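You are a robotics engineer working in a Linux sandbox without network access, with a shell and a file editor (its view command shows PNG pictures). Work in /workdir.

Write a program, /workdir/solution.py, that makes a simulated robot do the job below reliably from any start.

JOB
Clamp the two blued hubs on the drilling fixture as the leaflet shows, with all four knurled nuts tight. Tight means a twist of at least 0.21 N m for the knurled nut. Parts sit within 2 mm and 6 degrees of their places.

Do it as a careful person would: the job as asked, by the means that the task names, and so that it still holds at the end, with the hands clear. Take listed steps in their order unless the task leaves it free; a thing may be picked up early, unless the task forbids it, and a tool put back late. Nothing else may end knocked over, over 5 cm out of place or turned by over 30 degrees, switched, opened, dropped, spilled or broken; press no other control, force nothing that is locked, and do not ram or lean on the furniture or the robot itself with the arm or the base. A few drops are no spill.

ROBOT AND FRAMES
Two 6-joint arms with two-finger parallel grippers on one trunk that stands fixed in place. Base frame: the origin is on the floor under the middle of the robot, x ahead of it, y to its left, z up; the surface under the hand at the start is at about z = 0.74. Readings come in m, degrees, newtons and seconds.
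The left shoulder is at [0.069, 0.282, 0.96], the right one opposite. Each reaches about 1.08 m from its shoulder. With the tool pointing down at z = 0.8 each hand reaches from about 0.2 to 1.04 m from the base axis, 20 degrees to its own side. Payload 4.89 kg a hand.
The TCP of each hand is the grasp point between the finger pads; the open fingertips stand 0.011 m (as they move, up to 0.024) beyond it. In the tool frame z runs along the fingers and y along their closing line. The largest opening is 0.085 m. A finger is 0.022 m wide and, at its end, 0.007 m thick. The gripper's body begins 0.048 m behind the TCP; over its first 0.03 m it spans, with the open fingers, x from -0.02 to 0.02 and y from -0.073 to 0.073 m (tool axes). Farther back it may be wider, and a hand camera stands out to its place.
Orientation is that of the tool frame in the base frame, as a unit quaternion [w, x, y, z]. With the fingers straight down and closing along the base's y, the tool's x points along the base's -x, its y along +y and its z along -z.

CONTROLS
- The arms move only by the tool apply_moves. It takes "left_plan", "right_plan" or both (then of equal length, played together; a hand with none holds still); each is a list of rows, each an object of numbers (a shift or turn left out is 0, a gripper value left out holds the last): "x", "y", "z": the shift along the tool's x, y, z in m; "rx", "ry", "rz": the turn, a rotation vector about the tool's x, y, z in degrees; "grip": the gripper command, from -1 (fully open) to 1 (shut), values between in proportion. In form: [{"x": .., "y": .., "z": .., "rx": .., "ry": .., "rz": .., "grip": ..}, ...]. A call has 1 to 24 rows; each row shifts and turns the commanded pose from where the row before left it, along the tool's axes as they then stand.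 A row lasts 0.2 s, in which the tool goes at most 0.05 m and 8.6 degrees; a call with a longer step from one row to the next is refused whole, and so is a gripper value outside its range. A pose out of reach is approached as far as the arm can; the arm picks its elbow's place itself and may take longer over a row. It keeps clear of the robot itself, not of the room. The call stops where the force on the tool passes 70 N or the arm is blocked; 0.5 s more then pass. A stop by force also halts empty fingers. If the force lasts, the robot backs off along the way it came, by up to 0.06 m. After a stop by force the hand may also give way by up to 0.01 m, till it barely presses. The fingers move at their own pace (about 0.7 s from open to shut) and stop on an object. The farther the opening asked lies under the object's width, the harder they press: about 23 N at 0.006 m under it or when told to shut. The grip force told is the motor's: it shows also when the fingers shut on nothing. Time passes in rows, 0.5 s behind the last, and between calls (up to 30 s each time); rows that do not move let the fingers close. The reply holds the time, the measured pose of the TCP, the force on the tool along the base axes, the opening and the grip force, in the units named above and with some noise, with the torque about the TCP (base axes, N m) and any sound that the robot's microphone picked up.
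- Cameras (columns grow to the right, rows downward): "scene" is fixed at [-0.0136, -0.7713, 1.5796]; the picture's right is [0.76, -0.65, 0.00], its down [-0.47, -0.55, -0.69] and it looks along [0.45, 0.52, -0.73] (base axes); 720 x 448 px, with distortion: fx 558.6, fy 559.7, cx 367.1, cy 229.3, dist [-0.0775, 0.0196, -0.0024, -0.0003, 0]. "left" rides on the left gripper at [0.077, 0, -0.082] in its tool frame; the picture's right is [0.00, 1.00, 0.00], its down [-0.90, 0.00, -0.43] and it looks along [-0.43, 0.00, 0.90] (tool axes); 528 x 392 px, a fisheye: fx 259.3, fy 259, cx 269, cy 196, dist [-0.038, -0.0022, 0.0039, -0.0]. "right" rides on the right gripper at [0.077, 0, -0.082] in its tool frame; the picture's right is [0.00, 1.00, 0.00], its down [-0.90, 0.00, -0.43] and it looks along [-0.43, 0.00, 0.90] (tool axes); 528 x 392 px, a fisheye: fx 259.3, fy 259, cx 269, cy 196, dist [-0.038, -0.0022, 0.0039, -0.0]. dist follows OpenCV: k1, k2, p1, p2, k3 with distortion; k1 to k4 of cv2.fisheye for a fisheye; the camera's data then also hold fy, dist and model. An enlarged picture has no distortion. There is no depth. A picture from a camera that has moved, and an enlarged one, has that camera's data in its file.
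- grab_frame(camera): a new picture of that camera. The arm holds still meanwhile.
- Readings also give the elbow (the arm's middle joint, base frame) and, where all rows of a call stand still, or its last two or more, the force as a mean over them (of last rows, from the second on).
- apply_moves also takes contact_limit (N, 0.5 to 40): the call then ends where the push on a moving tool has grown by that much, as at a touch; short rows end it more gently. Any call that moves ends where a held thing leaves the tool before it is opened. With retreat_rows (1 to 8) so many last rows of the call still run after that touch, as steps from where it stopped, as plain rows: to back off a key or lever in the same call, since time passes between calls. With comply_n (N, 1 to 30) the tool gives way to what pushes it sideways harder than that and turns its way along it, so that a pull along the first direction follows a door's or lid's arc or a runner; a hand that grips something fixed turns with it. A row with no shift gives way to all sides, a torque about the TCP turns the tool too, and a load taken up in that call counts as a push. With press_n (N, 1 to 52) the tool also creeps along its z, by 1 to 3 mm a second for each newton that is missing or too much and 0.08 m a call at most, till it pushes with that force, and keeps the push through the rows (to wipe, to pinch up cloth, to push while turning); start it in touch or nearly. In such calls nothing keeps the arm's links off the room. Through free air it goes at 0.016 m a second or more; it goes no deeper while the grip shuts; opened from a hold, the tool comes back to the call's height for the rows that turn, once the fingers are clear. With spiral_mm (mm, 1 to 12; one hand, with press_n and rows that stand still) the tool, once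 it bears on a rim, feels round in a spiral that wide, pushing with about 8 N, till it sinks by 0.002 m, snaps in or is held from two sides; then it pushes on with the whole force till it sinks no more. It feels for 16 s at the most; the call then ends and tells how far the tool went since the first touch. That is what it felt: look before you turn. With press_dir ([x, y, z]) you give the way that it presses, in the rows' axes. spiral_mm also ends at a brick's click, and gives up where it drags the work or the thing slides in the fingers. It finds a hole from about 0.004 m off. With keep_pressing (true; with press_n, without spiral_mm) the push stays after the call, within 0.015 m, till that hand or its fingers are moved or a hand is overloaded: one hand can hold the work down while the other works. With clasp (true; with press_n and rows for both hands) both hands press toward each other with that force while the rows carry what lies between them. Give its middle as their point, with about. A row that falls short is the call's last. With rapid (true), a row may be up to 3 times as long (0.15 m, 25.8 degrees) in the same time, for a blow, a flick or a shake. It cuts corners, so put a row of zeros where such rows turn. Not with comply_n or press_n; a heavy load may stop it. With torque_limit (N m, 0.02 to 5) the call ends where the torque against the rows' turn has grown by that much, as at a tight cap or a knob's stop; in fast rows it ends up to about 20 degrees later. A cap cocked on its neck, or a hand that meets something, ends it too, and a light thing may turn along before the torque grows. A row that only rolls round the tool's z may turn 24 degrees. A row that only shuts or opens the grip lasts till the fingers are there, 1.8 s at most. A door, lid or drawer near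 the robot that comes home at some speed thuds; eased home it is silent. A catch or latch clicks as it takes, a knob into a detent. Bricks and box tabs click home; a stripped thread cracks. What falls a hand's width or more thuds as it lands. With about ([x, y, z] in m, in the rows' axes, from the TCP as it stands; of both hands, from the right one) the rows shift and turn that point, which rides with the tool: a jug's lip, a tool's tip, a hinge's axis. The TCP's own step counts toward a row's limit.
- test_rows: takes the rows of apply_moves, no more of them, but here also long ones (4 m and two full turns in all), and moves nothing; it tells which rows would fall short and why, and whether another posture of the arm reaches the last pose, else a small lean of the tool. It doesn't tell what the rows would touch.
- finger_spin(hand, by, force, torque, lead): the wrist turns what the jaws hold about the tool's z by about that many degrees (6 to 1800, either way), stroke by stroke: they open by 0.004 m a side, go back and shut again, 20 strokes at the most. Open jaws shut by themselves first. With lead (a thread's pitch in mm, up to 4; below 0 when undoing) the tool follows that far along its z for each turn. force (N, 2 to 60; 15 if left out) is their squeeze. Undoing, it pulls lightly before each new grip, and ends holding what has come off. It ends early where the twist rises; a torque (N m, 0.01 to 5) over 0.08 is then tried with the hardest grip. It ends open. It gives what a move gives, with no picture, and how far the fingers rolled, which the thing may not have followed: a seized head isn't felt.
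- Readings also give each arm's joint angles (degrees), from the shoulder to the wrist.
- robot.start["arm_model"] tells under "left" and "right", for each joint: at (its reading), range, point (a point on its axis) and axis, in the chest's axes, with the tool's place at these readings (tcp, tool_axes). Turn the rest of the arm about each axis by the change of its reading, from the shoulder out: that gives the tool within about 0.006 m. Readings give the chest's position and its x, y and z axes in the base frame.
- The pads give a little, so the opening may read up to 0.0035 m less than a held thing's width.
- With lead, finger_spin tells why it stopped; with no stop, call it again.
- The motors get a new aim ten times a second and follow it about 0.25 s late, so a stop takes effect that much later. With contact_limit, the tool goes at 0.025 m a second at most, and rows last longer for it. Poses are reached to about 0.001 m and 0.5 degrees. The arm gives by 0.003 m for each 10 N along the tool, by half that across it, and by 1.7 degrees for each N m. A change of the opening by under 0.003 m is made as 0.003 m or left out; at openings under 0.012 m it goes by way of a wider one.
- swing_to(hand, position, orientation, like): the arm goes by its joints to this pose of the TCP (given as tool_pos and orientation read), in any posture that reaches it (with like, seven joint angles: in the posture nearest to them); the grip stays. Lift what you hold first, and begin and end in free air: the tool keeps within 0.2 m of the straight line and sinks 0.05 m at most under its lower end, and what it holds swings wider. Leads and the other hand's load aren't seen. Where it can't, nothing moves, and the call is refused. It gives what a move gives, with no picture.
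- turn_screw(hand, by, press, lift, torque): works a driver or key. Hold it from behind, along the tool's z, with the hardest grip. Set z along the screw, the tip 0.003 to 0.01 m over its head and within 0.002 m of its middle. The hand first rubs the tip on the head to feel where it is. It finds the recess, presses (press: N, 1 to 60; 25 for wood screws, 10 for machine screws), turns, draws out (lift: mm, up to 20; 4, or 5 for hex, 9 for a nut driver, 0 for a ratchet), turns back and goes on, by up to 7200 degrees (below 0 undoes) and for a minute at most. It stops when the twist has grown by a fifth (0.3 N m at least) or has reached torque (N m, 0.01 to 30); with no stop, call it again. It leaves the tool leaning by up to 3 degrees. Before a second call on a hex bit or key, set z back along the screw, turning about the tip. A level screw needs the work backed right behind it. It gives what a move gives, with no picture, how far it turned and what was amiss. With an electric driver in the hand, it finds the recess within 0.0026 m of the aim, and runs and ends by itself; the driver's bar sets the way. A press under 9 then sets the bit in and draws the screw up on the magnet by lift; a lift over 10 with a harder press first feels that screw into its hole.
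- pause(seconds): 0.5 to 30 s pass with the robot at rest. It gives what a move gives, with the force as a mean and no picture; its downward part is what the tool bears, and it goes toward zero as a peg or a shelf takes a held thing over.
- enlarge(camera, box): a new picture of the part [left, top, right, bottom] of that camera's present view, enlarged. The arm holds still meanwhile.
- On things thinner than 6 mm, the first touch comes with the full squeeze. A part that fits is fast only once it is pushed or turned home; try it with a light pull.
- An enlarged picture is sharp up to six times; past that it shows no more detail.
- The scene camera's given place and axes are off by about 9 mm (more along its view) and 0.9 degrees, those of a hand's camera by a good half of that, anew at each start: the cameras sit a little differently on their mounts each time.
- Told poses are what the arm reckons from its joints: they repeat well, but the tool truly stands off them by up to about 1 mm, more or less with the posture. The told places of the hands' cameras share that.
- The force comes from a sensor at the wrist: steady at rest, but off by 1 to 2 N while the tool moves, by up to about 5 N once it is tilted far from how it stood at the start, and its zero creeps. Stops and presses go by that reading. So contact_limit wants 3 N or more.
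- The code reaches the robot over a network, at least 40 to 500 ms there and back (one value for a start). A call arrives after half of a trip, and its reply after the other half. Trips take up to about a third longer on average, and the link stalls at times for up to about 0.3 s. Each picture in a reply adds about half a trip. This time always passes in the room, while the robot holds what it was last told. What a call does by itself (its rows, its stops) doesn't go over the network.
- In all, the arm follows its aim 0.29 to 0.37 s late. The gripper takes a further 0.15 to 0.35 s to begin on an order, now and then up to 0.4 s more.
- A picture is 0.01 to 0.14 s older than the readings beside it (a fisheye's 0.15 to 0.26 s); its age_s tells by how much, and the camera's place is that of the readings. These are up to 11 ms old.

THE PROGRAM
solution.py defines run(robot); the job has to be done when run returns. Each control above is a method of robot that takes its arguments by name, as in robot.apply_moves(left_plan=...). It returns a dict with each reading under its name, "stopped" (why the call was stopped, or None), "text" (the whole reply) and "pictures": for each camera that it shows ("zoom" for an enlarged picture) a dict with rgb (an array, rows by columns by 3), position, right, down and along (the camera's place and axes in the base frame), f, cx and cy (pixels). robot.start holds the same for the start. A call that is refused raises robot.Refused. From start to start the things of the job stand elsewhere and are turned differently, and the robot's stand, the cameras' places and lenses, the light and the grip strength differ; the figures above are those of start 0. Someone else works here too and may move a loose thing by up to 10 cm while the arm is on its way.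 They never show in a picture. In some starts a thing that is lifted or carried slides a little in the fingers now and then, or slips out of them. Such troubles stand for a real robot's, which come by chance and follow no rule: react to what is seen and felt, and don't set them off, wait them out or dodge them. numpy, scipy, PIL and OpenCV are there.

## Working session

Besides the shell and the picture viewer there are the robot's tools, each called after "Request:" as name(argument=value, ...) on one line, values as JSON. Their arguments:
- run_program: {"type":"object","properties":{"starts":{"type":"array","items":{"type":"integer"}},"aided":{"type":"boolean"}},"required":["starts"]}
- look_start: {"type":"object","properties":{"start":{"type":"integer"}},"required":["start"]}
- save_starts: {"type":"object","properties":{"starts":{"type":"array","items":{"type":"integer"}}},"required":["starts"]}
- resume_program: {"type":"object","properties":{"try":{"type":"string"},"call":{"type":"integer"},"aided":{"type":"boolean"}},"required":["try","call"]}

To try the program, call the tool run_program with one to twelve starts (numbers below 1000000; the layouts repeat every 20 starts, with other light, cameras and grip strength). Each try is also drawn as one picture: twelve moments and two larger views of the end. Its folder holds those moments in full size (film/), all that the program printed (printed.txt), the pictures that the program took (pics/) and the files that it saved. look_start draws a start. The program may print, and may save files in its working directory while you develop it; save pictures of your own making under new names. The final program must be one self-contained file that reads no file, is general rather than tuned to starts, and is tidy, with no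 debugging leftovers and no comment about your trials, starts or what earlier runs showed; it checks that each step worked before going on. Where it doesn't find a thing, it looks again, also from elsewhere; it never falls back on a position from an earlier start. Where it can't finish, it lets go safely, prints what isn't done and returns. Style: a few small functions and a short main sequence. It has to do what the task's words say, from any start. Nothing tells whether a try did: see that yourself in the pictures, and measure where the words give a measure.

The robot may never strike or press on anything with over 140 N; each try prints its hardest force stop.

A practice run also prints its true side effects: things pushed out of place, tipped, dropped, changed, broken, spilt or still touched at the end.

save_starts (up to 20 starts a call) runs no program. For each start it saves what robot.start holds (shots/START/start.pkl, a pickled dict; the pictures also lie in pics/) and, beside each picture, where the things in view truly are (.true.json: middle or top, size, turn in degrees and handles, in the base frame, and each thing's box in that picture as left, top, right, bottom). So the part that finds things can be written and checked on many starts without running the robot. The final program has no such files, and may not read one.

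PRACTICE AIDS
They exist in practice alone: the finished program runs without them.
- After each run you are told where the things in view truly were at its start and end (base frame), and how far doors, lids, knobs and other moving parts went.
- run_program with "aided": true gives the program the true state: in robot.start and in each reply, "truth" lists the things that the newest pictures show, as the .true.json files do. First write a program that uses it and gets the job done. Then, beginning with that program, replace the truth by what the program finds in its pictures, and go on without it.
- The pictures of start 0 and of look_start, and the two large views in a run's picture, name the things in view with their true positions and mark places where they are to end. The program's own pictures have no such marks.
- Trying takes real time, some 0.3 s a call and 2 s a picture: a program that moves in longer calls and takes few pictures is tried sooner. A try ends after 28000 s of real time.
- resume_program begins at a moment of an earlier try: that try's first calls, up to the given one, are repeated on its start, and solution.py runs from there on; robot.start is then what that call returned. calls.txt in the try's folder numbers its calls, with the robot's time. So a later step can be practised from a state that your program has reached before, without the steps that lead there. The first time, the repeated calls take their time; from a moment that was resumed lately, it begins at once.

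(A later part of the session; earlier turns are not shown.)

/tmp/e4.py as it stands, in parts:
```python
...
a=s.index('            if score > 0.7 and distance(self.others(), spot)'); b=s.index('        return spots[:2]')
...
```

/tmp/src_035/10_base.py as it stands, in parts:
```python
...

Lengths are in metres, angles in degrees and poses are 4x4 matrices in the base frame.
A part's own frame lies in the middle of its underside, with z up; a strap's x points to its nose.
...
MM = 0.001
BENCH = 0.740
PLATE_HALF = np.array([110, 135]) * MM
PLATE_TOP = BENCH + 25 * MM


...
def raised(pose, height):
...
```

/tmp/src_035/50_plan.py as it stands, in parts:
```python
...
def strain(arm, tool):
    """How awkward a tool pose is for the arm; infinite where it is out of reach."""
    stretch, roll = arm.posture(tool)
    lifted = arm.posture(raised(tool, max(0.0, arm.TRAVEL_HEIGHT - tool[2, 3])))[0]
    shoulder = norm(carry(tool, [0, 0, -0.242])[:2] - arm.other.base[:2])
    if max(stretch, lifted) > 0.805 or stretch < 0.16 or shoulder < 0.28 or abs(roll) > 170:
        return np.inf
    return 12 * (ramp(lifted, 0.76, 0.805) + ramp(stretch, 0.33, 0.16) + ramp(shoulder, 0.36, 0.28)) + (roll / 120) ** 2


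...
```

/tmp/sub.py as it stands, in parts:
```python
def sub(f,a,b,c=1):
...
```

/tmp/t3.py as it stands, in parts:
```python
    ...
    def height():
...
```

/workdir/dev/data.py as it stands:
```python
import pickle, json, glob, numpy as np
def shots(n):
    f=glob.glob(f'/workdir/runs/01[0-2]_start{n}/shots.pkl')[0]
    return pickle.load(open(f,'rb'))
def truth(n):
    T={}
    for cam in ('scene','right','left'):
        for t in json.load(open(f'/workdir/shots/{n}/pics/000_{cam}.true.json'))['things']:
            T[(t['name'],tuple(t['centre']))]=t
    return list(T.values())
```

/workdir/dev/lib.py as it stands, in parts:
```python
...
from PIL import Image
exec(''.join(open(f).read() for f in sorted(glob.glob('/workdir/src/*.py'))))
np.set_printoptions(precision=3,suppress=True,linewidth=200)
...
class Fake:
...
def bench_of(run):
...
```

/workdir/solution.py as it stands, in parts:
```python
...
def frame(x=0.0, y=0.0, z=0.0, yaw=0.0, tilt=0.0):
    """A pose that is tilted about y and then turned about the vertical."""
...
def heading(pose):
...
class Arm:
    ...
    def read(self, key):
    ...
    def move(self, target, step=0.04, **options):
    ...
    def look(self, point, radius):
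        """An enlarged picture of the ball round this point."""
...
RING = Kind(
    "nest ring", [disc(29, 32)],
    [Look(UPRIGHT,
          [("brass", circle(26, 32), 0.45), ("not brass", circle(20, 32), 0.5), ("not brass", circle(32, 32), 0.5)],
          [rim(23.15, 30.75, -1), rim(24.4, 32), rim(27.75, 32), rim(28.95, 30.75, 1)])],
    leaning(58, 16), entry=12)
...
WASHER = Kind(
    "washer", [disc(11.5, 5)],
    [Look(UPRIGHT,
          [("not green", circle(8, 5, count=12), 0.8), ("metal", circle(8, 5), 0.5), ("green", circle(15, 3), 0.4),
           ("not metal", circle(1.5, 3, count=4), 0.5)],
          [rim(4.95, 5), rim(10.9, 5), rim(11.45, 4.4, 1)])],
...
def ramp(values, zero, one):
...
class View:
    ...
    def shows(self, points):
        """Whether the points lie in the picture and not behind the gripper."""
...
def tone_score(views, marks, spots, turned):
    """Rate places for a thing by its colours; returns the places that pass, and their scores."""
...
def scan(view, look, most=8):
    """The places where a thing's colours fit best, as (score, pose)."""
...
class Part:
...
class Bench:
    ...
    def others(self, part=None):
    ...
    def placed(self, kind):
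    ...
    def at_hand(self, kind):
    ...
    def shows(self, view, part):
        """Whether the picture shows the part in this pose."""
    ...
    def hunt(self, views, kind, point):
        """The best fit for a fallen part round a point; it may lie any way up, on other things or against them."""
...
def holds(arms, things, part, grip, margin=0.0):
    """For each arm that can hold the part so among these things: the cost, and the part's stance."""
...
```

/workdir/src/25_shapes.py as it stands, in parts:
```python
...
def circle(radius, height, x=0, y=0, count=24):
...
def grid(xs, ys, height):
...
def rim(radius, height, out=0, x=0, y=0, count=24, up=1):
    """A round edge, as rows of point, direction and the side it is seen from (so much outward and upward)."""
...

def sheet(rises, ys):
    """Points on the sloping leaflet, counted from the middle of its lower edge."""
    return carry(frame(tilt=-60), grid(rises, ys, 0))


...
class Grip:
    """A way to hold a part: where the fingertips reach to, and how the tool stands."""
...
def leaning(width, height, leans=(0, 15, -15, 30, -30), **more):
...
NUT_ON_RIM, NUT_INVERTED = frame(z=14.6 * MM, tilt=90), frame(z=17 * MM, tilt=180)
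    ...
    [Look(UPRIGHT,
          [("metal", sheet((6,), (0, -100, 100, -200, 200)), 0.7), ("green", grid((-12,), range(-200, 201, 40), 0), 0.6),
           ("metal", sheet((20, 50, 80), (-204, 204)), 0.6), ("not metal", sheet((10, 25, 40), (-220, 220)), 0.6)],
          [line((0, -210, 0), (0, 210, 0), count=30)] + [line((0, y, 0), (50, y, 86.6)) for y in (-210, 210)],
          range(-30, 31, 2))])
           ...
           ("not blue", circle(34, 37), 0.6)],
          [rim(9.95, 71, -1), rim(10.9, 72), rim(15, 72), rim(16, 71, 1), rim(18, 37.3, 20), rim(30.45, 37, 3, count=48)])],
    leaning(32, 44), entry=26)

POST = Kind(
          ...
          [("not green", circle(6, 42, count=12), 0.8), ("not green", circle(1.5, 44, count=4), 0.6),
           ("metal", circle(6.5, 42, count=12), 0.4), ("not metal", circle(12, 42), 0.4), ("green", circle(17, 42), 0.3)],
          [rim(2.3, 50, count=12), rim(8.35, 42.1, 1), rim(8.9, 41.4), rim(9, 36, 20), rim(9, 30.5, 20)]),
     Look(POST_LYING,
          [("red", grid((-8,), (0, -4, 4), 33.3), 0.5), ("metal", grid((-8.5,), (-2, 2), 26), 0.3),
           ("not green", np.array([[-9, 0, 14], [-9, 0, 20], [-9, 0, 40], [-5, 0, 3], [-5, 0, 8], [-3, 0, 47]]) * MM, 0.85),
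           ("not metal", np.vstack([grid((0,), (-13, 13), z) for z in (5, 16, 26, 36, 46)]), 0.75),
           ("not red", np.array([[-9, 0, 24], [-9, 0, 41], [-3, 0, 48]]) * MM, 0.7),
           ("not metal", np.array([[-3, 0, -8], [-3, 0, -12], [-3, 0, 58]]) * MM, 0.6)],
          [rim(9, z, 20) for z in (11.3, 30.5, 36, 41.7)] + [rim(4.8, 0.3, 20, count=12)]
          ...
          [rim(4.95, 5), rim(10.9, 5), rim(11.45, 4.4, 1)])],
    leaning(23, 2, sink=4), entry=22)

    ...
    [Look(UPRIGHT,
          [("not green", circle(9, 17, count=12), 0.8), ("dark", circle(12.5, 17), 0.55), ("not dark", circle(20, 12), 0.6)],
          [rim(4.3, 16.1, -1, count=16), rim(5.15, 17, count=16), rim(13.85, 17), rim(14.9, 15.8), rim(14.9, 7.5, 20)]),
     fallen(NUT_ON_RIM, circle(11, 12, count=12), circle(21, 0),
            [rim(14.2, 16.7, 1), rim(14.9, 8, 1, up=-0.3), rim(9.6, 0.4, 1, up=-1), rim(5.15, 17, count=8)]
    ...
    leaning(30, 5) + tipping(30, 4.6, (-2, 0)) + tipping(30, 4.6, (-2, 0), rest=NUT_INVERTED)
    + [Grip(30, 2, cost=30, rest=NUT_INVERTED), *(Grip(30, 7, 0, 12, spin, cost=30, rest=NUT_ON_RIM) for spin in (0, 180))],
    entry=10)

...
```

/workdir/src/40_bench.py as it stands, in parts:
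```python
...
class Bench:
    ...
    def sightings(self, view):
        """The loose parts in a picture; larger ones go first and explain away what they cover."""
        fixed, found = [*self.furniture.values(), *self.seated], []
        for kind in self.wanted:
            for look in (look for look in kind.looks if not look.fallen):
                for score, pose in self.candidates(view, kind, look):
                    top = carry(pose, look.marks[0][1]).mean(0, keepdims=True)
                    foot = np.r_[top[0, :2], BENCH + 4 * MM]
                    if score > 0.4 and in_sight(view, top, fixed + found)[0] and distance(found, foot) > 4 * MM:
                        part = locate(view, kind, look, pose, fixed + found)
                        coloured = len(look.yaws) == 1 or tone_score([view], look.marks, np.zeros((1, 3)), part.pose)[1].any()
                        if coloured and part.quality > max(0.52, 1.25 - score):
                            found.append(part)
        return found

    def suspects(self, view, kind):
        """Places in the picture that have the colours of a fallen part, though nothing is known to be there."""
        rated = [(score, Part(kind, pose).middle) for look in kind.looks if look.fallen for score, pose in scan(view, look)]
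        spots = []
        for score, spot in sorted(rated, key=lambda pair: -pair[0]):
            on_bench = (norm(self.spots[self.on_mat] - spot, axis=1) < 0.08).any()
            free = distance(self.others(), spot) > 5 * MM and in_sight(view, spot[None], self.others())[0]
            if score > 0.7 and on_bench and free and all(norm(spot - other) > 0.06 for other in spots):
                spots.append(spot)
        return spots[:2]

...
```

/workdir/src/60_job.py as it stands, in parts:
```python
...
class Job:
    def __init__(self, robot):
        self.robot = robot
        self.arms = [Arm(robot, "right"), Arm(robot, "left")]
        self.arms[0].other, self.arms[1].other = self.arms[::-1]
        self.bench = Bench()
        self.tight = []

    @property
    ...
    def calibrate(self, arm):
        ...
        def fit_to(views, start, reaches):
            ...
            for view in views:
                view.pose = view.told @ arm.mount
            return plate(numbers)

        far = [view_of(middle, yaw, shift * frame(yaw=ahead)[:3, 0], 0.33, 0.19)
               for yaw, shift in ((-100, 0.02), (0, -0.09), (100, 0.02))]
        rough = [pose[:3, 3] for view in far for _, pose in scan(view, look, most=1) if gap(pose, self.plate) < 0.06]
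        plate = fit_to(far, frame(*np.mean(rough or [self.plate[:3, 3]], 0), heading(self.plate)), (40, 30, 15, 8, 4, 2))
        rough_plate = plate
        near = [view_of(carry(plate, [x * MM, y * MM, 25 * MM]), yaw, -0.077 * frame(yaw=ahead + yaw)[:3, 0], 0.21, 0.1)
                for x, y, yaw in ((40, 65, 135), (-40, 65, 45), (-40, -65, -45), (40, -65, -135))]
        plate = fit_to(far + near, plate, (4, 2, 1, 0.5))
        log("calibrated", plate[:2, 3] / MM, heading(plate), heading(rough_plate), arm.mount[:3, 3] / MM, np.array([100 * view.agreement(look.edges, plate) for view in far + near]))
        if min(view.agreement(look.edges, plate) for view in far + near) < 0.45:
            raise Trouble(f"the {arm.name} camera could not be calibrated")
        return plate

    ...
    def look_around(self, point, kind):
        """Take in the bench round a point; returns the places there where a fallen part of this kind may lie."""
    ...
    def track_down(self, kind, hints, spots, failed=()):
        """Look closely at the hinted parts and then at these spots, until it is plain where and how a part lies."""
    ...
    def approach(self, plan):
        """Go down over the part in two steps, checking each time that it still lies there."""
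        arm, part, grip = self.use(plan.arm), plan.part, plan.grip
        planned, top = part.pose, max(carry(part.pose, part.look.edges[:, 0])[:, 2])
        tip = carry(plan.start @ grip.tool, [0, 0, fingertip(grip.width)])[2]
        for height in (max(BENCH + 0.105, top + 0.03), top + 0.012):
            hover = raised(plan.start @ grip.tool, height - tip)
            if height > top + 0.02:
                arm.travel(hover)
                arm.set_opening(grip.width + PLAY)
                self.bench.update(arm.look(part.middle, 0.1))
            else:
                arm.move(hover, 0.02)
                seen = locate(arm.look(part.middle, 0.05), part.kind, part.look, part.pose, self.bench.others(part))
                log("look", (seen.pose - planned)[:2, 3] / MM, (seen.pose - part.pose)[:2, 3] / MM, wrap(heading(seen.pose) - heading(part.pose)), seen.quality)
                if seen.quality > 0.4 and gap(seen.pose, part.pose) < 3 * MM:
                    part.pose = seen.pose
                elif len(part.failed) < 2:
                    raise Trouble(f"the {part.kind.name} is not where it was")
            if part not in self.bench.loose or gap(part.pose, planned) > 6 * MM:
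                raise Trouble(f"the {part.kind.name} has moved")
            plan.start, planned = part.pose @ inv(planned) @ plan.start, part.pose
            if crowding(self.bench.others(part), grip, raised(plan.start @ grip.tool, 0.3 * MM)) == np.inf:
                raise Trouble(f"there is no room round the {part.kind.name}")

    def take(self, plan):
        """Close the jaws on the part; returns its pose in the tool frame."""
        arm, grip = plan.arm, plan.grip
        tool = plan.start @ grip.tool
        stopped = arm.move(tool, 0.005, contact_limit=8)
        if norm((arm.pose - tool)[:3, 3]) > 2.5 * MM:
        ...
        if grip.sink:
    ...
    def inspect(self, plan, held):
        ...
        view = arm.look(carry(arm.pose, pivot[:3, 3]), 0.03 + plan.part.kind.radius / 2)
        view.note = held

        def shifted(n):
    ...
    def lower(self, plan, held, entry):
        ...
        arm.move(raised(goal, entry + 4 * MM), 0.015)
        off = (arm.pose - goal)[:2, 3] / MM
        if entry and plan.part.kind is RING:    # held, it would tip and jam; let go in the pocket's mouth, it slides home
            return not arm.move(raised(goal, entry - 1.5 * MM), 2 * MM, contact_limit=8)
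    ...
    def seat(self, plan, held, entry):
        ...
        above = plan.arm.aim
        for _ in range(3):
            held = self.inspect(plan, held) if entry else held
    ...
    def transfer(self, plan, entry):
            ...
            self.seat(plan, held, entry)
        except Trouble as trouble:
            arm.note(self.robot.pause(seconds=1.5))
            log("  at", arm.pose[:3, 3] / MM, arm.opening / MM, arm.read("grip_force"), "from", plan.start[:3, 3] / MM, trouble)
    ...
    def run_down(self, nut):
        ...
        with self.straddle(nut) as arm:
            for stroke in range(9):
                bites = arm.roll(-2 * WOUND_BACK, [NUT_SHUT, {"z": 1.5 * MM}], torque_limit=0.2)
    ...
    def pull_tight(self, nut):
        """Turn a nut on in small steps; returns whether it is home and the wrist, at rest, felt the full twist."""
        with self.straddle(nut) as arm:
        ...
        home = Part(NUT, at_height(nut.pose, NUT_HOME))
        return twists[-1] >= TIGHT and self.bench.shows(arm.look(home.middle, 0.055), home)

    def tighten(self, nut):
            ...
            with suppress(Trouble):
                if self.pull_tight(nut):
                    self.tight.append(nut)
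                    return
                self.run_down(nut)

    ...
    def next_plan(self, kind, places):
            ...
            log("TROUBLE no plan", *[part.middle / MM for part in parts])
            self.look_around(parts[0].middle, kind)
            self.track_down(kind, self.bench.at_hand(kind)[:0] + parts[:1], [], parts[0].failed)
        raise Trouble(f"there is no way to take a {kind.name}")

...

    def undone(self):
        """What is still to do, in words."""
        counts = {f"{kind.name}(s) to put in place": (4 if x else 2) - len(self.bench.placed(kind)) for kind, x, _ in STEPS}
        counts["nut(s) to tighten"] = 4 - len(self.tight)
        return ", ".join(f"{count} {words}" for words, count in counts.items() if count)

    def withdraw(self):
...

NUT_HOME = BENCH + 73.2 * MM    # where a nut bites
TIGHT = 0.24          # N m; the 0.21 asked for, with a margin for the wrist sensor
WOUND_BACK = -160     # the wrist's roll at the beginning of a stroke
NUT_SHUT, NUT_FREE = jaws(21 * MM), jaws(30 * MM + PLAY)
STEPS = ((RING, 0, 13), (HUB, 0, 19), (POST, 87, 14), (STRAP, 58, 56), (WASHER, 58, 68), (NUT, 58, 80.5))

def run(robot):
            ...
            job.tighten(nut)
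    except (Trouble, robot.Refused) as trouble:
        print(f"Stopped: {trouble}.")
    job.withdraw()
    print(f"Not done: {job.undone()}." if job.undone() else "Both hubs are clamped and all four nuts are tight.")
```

```bash
cd /workdir; cat > /tmp/e2.py <<'E'
exec(open('/tmp/sub.py').read())
sub('src/60_job.py','''            self.look_around(parts[0].middle, kind)
            self.track_down(kind, self.bench.at_hand(kind)[:0] + parts[:1], [], parts[0].failed)
''','''            self.track_down(kind, parts[:1], [], parts[0].failed)
            self.look_around(parts[0].middle, kind)
''')
E
python3 /tmp/e2.py
cat > /tmp/a.py <<'E'
exec(open('/workdir/dev/lib.py').read())
def log(*a): print(*a)
S,B=bench_of('035_start117')
t=time.time()
p=B.hunt([S[i][1] for i in (42,43,44)],WASHER,np.array([.5532,.0895,.74])); print(p.middle,p.quality,time.time()-t)
J=Job(Fake(17)); J.bench=B; B.loose.append(p)
for g in WASHER.grips: print(g.lean,{a.name:round(c[0],1) for a,c in holds(J.arms,B.others(p),p,g).items()})
S,B=bench_of('035_start123')
B.loose=[Part(WASHER,frame(.493,y,.766)) for y in (.175,.225,.275)]
p=B.hunt([S[i][1] for i in (30,31,32)],WASHER,np.array([.4934,.1257,.74])); print(p and p.middle)
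E
python3 /tmp/a.py; tail -3 runs/035_start123/solution.py; cat runs/033_start120/printed.txt; sed -n 200,206p runs/033_start120/calls.txt | cut -c1-250
```

```text
hunt [553.2  89.5 740. ] ([566.1, 165.4, 768.5], 0.93, 0, 0)
[0.566 0.165 0.769] 0.9252341714222667 1.3437061309814453
0 {'right': np.float64(1.7), 'left': np.float64(1.5)}
15 {'right': np.float64(1.6), 'left': np.float64(1.5)}
-15 {'right': np.float64(1.6), 'left': np.float64(1.4)}
30 {'right': np.float64(1.6), 'left': np.float64(1.5)}
-30 {'right': np.float64(1.6), 'left': np.float64(1.4)}
hunt [493.4 125.7 740. ]
None
        except Trouble as t: log('TROUBLE FAILED', t); print('failed', t)
    job.withdraw()
SEED=5; SKIP=(RING,HUB,POST,STRAP,NUT); FREE=(WASHER,); DROPS.update({WASHER:[('block',0,0),('block',0,0.01),('plate',0,0),('mat',20,0.02)]})
Both hubs are clamped and all four nuts are tight.
200 414.7 s enlarge
201 416.4 s apply_moves
202 421.9 s apply_moves
203 423.5 s apply_moves
204 425.3 s apply_moves
205 425.8 s enlarge
206 426.6 s test_rows
```

```bash
cd /workdir; cat > /tmp/a.py <<'E'
exec(open('/workdir/dev/lib.py').read())
def log(*a): print(*a)
S,B=bench_of('035_start117')
B.loose=[Part(WASHER,frame(x,y,.766)) for x,y in ((.566,.165),(.5715,.1155),(.577,.066))]
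p=B.hunt([S[i][1] for i in (42,43,44)],WASHER,np.array([.5532,.0895,.74])); print(p.middle,p.quality)
J=Job(Fake(17)); J.bench=B; B.loose.append(p)
for dz in (0,-MM):
  q=replace(p,pose=raised(p.pose,dz)); print(dz,[len(holds(J.arms,B.others(p),q,g)) for g in WASHER.grips])
E
python3 /tmp/a.py
```

```text
hunt [553.2  89.5 740. ] ([604.2, 107.9, 760.5], 0.88, 0, 0)
[0.604 0.108 0.761] 0.8836435570127675
0 [2, 2, 2, 2, 2]
-0.001 [0, 0, 0, 0, 0]
```

```bash
cd /workdir; cat > /tmp/e3.py <<'E'
exec(open('/tmp/sub.py').read())
sub('src/25_shapes.py','''    leaning(23, 2, sink=4), entry=22)''','''    leaning(23, 2, sink=4) + [Grip(23, 4, sink=6, cost=15)], entry=22)''')
sub('src/60_job.py','''        self.tight = []
''','''        self.twists = []    # of the nuts that are tight
''')
sub('src/60_job.py','''"""Turn a nut on in small steps; returns whether it is home and the wrist, at rest, felt the full twist."""''',
'''"""Turn a nut on in small steps; returns the twist that the wrist felt at rest, or 0 if the nut is not home."""''')
sub('src/60_job.py','''        return twists[-1] >= TIGHT and self.bench.shows(arm.look(home.middle, 0.055), home)
''','''        return twists[-1] if self.bench.shows(arm.look(home.middle, 0.055), home) else 0.0
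''')
sub('src/60_job.py','''                if self.pull_tight(nut):
                    self.tight.append(nut)
                    return
''','''                twist = self.pull_tight(nut)
                if twist >= TIGHT:
                    self.twists.append(twist)
                    return
''')
sub('src/60_job.py','''4 - len(self.tight)''','''4 - len(self.twists)''')
sub('src/60_job.py','''    print(f"Not done: {job.undone()}." if job.undone() else "Both hubs are clamped and all four nuts are tight.")''',
'''    print(job.report())''')
sub('src/60_job.py','''    def undone(self):
        """What is still to do, in words."""
''','''    def report(self):
''')
sub('src/60_job.py','''        return ", ".join(f"{count} {words}" for words, count in counts.items() if count)
''','''        if any(counts.values()):
            return f"Not done: {', '.join(f'{count} {words}' for words, count in counts.items() if count)}."
        return f"Both hubs are clamped; the nuts took {', '.join(f'{twist:.2f}' for twist in self.twists)} N m."
''')
sub('src/60_job.py','''        view.note = held
''','')
E
python3 /tmp/e3.py
cat > dev/final.py <<'E'
import glob,re,ast
s='\n\n'.join(open(f).read().rstrip('\n')+'\n' for f in sorted(glob.glob('/workdir/src/*.py')))
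s=re.sub(r'(?m)^ *log\(.*\n','',s)
def sub(a,b):
    global s
    assert a in s,a
    s=s.replace(a,b)
sub('        rough_plate = plate\n','')
sub('        off = (arm.pose - goal)[:2, 3] / MM\n','')
sub('stopped = arm.move(','arm.move(')
sub('for stroke in range','for _ in range')
sub('        except Trouble as trouble:\n            arm.note','        except Trouble:\n            arm.note')
sub('''            except Trouble as trouble:
                if not''','''            except Trouble:
                if not''')
open('/workdir/solution.py','w').write(s)
t=ast.parse(s)
for f in ast.walk(t):
    if isinstance(f,ast.FunctionDef):
        st={n.id for n in ast.walk(f) if isinstance(n,ast.Name) and isinstance(n.ctx,ast.Store)}|{a.arg for a in f.args.args}|{h.name for h in ast.walk(f) if isinstance(h,ast.ExceptHandler) and h.name}
        ld={n.id for n in ast.walk(f) if isinstance(n,ast.Name) and isinstance(n.ctx,ast.Load)}
        if st-ld-{'_','self'}: print('unused',f.name,st-ld)
names=[n.name for n in ast.walk(t) if isinstance(n,(ast.FunctionDef,ast.ClassDef))]+[n.id for a in t.body if isinstance(a,ast.Assign) for n in ast.walk(a) if isinstance(n,ast.Name) and isinstance(n.ctx,ast.Store)]+[a.asname or a.name for n in t.body if isinstance(n,(ast.Import,ast.ImportFrom)) for a in n.names]
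print('once',[n for n in names if len(re.findall(r'\b'+n+r'\b',s))<2])
L=s.split('\n'); print(len(L),'lines; long:',[(i+1,len(l)) for i,l in enumerate(L) if len(l)>120])
exec(s,{'__name__':'builtins'})
E
python3 dev/final.py; grep -n "log\b" solution.py
```

```text
once ['PLATE_HALF', 'PLATE_TOP']
1483 lines; long: [(436, 121), (453, 124), (460, 122), (464, 124), (515, 125), (526, 124), (897, 126), (904, 124), (1022, 123), (1045, 122), (1066, 122), (1159, 121), (1307, 122), (1451, 124)]
614:        logs = np.log(blur(self.rgb, 1.0) + 3)
616:        reference = np.median(logs[mat], 0) if mat.mean() > 0.03 else np.log([84, 108, 84])
```

```bash
cd /workdir; cat > /tmp/e4.py <<'E'
exec(open('/tmp/sub.py').read())
sub('src/10_base.py','''PLATE_HALF = np.array([110, 135]) * MM
PLATE_TOP = BENCH + 25 * MM
''','')
sub('src/10_base.py','''Lengths are in metres''','''The hand cameras are calibrated on the fixture and survey the bench. Then the nest rings, hubs, heel posts,
straps, washers and nuts are put on one by one, each checked by touch and by sight, and the nuts are tightened.

Lengths are in metres''')
sub('src/10_base.py','''BENCH = 0.740
''','''BENCH = 0.740    # height of the bench top
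''')
f='src/25_shapes.py'
sub(f,'''          [("metal", sheet((6,), (0, -100, 100, -200, 200)), 0.7), ("green", grid((-12,), range(-200, 201, 40), 0), 0.6),
''','''          [("metal", sheet((6,), (0, -100, 100, -200, 200)), 0.7),
           ("green", grid((-12,), range(-200, 201, 40), 0), 0.6),
''')
sub(f,'''          [rim(9.95, 71, -1), rim(10.9, 72), rim(15, 72), rim(16, 71, 1), rim(18, 37.3, 20), rim(30.45, 37, 3, count=48)])],
''','''          [rim(9.95, 71, -1), rim(10.9, 72), rim(15, 72), rim(16, 71, 1), rim(18, 37.3, 20),
           rim(30.45, 37, 3, count=48)])],
''')
sub(f,'''           ("metal", circle(6.5, 42, count=12), 0.4), ("not metal", circle(12, 42), 0.4), ("green", circle(17, 42), 0.3)],
''','''           ("metal", circle(6.5, 42, count=12), 0.4), ("not metal", circle(12, 42), 0.4),
           ("green", circle(17, 42), 0.3)],
''')
sub(f,'''           ("not green", np.array([[-9, 0, 14], [-9, 0, 20], [-9, 0, 40], [-5, 0, 3], [-5, 0, 8], [-3, 0, 47]]) * MM, 0.85),
''','''           ("not green", ridge((9, 14), (9, 20), (9, 40), (5, 3), (5, 8), (3, 47)), 0.85),
''')
sub(f,'''np.array([[-9, 0, 24], [-9, 0, 41], [-3, 0, 48]]) * MM''','''ridge((9, 24), (9, 41), (3, 48))''')
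sub(f,'''np.array([[-3, 0, -8], [-3, 0, -12], [-3, 0, 58]]) * MM''','''ridge((3, -8), (3, -12), (3, 58))''')
sub(f,'''def sheet(rises, ys):''','''def ridge(*stations):
    """Points along the top of a round part that lies on its side, each given by radius and height."""
    return np.array([[-radius, 0, height] for radius, height in stations]) * MM


def sheet(rises, ys):''')
sub(f,'''          [("not green", circle(9, 17, count=12), 0.8), ("dark", circle(12.5, 17), 0.55), ("not dark", circle(20, 12), 0.6)],
''','''          [("not green", circle(9, 17, count=12), 0.8), ("dark", circle(12.5, 17), 0.55),
           ("not dark", circle(20, 12), 0.6)],
''')
sub(f,'''    + [Grip(30, 2, cost=30, rest=NUT_INVERTED), *(Grip(30, 7, 0, 12, spin, cost=30, rest=NUT_ON_RIM) for spin in (0, 180))],
''','''    + [Grip(30, 2, cost=30, rest=NUT_INVERTED)]
    + [Grip(30, 7, 0, 12, spin, cost=30, rest=NUT_ON_RIM) for spin in (0, 180)],
''')
f='src/40_bench.py'
sub(f,'''                        coloured = len(look.yaws) == 1 or tone_score([view], look.marks, np.zeros((1, 3)), part.pose)[1].any()
                        if coloured and part.quality > max(0.52, 1.25 - score):
''','''                        coloured = tone_score([view], look.marks, np.zeros((1, 3)), part.pose)[1].any()
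                        if (coloured or len(look.yaws) == 1) and part.quality > max(0.52, 1.25 - score):
''')
sub(f,'''        rated = [(score, Part(kind, pose).middle) for look in kind.looks if look.fallen for score, pose in scan(view, look)]
''','''        rated = [(score, Part(kind, pose).middle)
                 for look in kind.looks if look.fallen for score, pose in scan(view, look)]
''')
f='src/50_plan.py'
sub(f,'''    return 12 * (ramp(lifted, 0.76, 0.805) + ramp(stretch, 0.33, 0.16) + ramp(shoulder, 0.36, 0.28)) + (roll / 120) ** 2
''','''    tightness = ramp(lifted, 0.76, 0.805) + ramp(stretch, 0.33, 0.16) + ramp(shoulder, 0.36, 0.28)
    return 12 * tightness + (roll / 120) ** 2
''') if 0 else None
E
python3 /tmp/e4.py; python3 dev/final.py; awk 'length>120{print FILENAME": "$0}' solution.py
```

```text
once []
1495 lines; long: [(1034, 123), (1057, 122), (1078, 122), (1171, 121), (1319, 122), (1463, 124)]
solution.py:         picks = [(part, arm, *hold) for part in parts for arm, hold in holds(arms, bench.others(part), part, grip).items()]
solution.py:                       for arm, (cost, _) in holds(arms, things, stop, grip, 2 * MM).items() if cost < 6 or stop in places}
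solution.py:         if max(map(arm.behind, bent)) <= max(map(arm.behind, poses)) and all(strain(arm, pose) < np.inf for pose in bent):
solution.py:         plate = fit_to(far, frame(*np.mean(rough or [self.plate[:3, 3]], 0), heading(self.plate)), (40, 30, 15, 8, 4, 2))
solution.py:         if entry and plan.part.kind is RING:    # held, it would tip and jam; let go in the pocket's mouth, it slides home
solution.py:         counts = {f"{kind.name}(s) to put in place": (4 if x else 2) - len(self.bench.placed(kind)) for kind, x, _ in STEPS}
```

```bash
cd /workdir; cat > /tmp/e5.py <<'E'
exec(open('/tmp/sub.py').read())
f='src/50_plan.py'
sub(f,'''        picks = [(part, arm, *hold) for part in parts for arm, hold in holds(arms, bench.others(part), part, grip).items()]
''','''        picks = [(part, arm, *hold)
                 for part in parts for arm, hold in holds(arms, bench.others(part), part, grip).items()]
''')
sub(f,'''                      for arm, (cost, _) in holds(arms, things, stop, grip, 2 * MM).items() if cost < 6 or stop in places}
''','''                      for arm, (cost, _) in holds(arms, things, stop, grip, 2 * MM).items()
                      if cost < 6 or stop in places}
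''')
sub('src/55_way.py','''        if max(map(arm.behind, bent)) <= max(map(arm.behind, poses)) and all(strain(arm, pose) < np.inf for pose in bent):
''','''        in_front = max(map(arm.behind, bent)) <= max(map(arm.behind, poses))
        if in_front and all(strain(arm, pose) < np.inf for pose in bent):
''')
f='src/60_job.py'
sub(f,'''        plate = fit_to(far, frame(*np.mean(rough or [self.plate[:3, 3]], 0), heading(self.plate)), (40, 30, 15, 8, 4, 2))
''','''        plate = frame(*np.mean(rough or [self.plate[:3, 3]], 0), heading(self.plate))
        plate = fit_to(far, plate, (40, 30, 15, 8, 4, 2))
''')
sub(f,'''        if entry and plan.part.kind is RING:    # held, it would tip and jam; let go in the pocket's mouth, it slides home
''','''        if entry and plan.part.kind is RING:
            # A held ring tips and jams; let go in the pocket's mouth, it slides home.
''')
sub(f,'''        counts = {f"{kind.name}(s) to put in place": (4 if x else 2) - len(self.bench.placed(kind)) for kind, x, _ in STEPS}
''','''        counts = {f"{kind.name}(s) to put in place": (4 if x else 2) - len(self.bench.placed(kind))
                  for kind, x, _ in STEPS}
''')
sub(f,'''STEPS = ((RING''','''# The leaflet's steps: the part, its distance from a pocket's middle and its height over the bench, in millimetres.
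STEPS = ((RING''')
sub(f,'''NUT_HOME = BENCH + 73.2 * MM    # where a nut bites
TIGHT = 0.24          # N m; the 0.21 asked for, with a margin for the wrist sensor
WOUND_BACK = -160     # the wrist's roll at the beginning of a stroke
''','''NUT_HOME = BENCH + 73.2 * MM    # where a nut bites
TIGHT = 0.24                    # N m; the 0.21 asked for, with a margin for the wrist sensor
WOUND_BACK = -160               # the wrist's roll at the beginning of a stroke
''')
E
python3 /tmp/e5.py; python3 dev/final.py; sed -n 1195,1500p solution.py | grep -n "" | sed -n 85,150p | cut -d: -f2-
```

```text
once []
1502 lines; long: []
        tool = plan.start @ grip.tool
        arm.move(tool, 0.005, contact_limit=8)
        if norm((arm.pose - tool)[:3, 3]) > 2.5 * MM:
            raise Trouble(f"the fingers did not get round the {plan.part.kind.name}")
        if grip.sink:
            arm.move(raised(tool, -grip.sink), MM, contact_limit=4)
        arm.set_opening(grip.width - 9 * MM)
        self.check_grip(arm, plan.part.kind, plan.grip)
        self.bench.loose.remove(plan.part)
        plan.taken = True
        held = inv(arm.pose) @ plan.start
        held[1, 3] = inv(grip.tool)[1, 3]
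        return held

    def check_grip(self, arm, kind, grip):
        if not -4.5 * MM < arm.opening - grip.width < 3 * MM:
            raise Trouble(f"the {kind.name} is not in the fingers")

    def inspect(self, plan, held):
        """Measure where the part sits in the fingers now."""
        arm, edges = plan.arm, plan.part.kind.looks[0].edges
        self.check_grip(arm, plan.part.kind, plan.grip)
        pivot = frame(*carry(held, edges[:, 0].mean(0)))
        view = arm.look(carry(arm.pose, pivot[:3, 3]), 0.03 + plan.part.kind.radius / 2)

        def shifted(n):
            return pivot @ frame(n[0], n[1], n[2], n[4], n[3]) @ inv(pivot) @ held

        def attempt(slack, reaches):
            n = fit([view], edges, lambda n, _: arm.pose @ shifted(n), slack, reaches)
            return view.agreement(edges, arm.pose @ shifted(n)), shifted(n)

        twist = 1 if plan.part.kind is STRAP else 1e-6
        quality, pose = attempt([2 * MM, MM, 1e-7, 1e-6, twist], (2, 1, 0.5, 0.3))
        for reaches in ((2, 1, 0.5, 0.3), (8, 5, 3, 2, 1, 0.5, 0.3)):
            other = attempt([3 * MM, MM, 3 * MM, 5, twist], reaches)
            if other[0] > quality + 0.1:
                quality, pose = other
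        return pose

    def lower(self, plan, held, entry):
        """Feel the part down into its place; returns whether it got there."""
        arm, goal = plan.arm, raised(plan.goal @ inv(held), plan.grip.sink)
        arm.move(raised(goal, entry + 4 * MM), 0.015)
        if entry and plan.part.kind is RING:
            # A held ring tips and jams; let go in the pocket's mouth, it slides home.
            return not arm.move(raised(goal, entry - 1.5 * MM), 2 * MM, contact_limit=8)
        arm.move(raised(goal, -3 * MM), 2 * MM, contact_limit=8)
        self.check_grip(arm, plan.part.kind, plan.grip)
        if entry and (arm.pose - goal)[2, 3] > 2 * MM:
            arm.follow([arm.aim] * 2, press_n=12, spiral_mm=4, press_dir=[float(c) for c in -arm.aim[2, :3]])
            self.check_grip(arm, plan.part.kind, plan.grip)
        return (arm.pose - goal)[2, 3] < 4 * MM or not entry

    def seat(self, plan, held, entry):
        """Carry the held part to its goal and set it down there."""
        plan.arm.go_along(carrying_way(plan.arm, self.bench, plan, held))
        above = plan.arm.aim
        for _ in range(3):
            held = self.inspect(plan, held) if entry else held
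            if self.lower(plan, held, entry):
                return
            plan.arm.move(above, 0.015)
        raise Trouble(f"the {plan.part.kind.name} would not go into its place")

    def transfer(self, plan, entry):
```

```bash
cd /workdir; cat > /tmp/e6.py <<'E'
exec(open('/tmp/sub.py').read())
f='src/60_job.py'
sub(f,'''    except (Trouble, robot.Refused) as trouble:
        print(f"Stopped: {trouble}.")''','''    except Exception as trouble:    # whatever stops the job, the hands still let go and get clear
        print(f"Stopped: {trouble}.")''')
sub(f,'''            except Trouble as trouble:
                log("TROUBLE", trouble)''','''            except (Trouble, self.robot.Refused) as trouble:
                log("TROUBLE", trouble)''')
sub('dev/final.py','''sub(\'\'\'            except Trouble as trouble:
                if not\'\'\',\'\'\'            except Trouble:
                if not\'\'\')''','''sub("except (Trouble, self.robot.Refused) as trouble:","except (Trouble, self.robot.Refused):")''')
E
python3 /tmp/e6.py; python3 dev/final.py; tail -22 solution.py; cp solution.py /tmp/final_036.py
```

```text
once []
1502 lines; long: []


NUT_HOME = BENCH + 73.2 * MM    # where a nut bites
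TIGHT = 0.24                    # N m; the 0.21 asked for, with a margin for the wrist sensor
WOUND_BACK = -160               # the wrist's roll at the beginning of a stroke
NUT_SHUT, NUT_FREE = jaws(21 * MM), jaws(30 * MM + PLAY)
# The leaflet's steps: the part, its distance from a pocket's middle and its height over the bench, in millimetres.
STEPS = ((RING, 0, 13), (HUB, 0, 19), (POST, 87, 14), (STRAP, 58, 56), (WASHER, 58, 68), (NUT, 58, 80.5))


def run(robot):
    job = Job(robot)
    try:
        job.explore()
        for kind, x, height in STEPS:
            job.install(kind, job.places(kind, x, height))
        for nut in job.bench.placed(NUT):
            job.tighten(nut)
    except Exception as trouble:    # whatever stops the job, the hands still let go and get clear
        print(f"Stopped: {trouble}.")
    job.withdraw()
    print(job.report())
```

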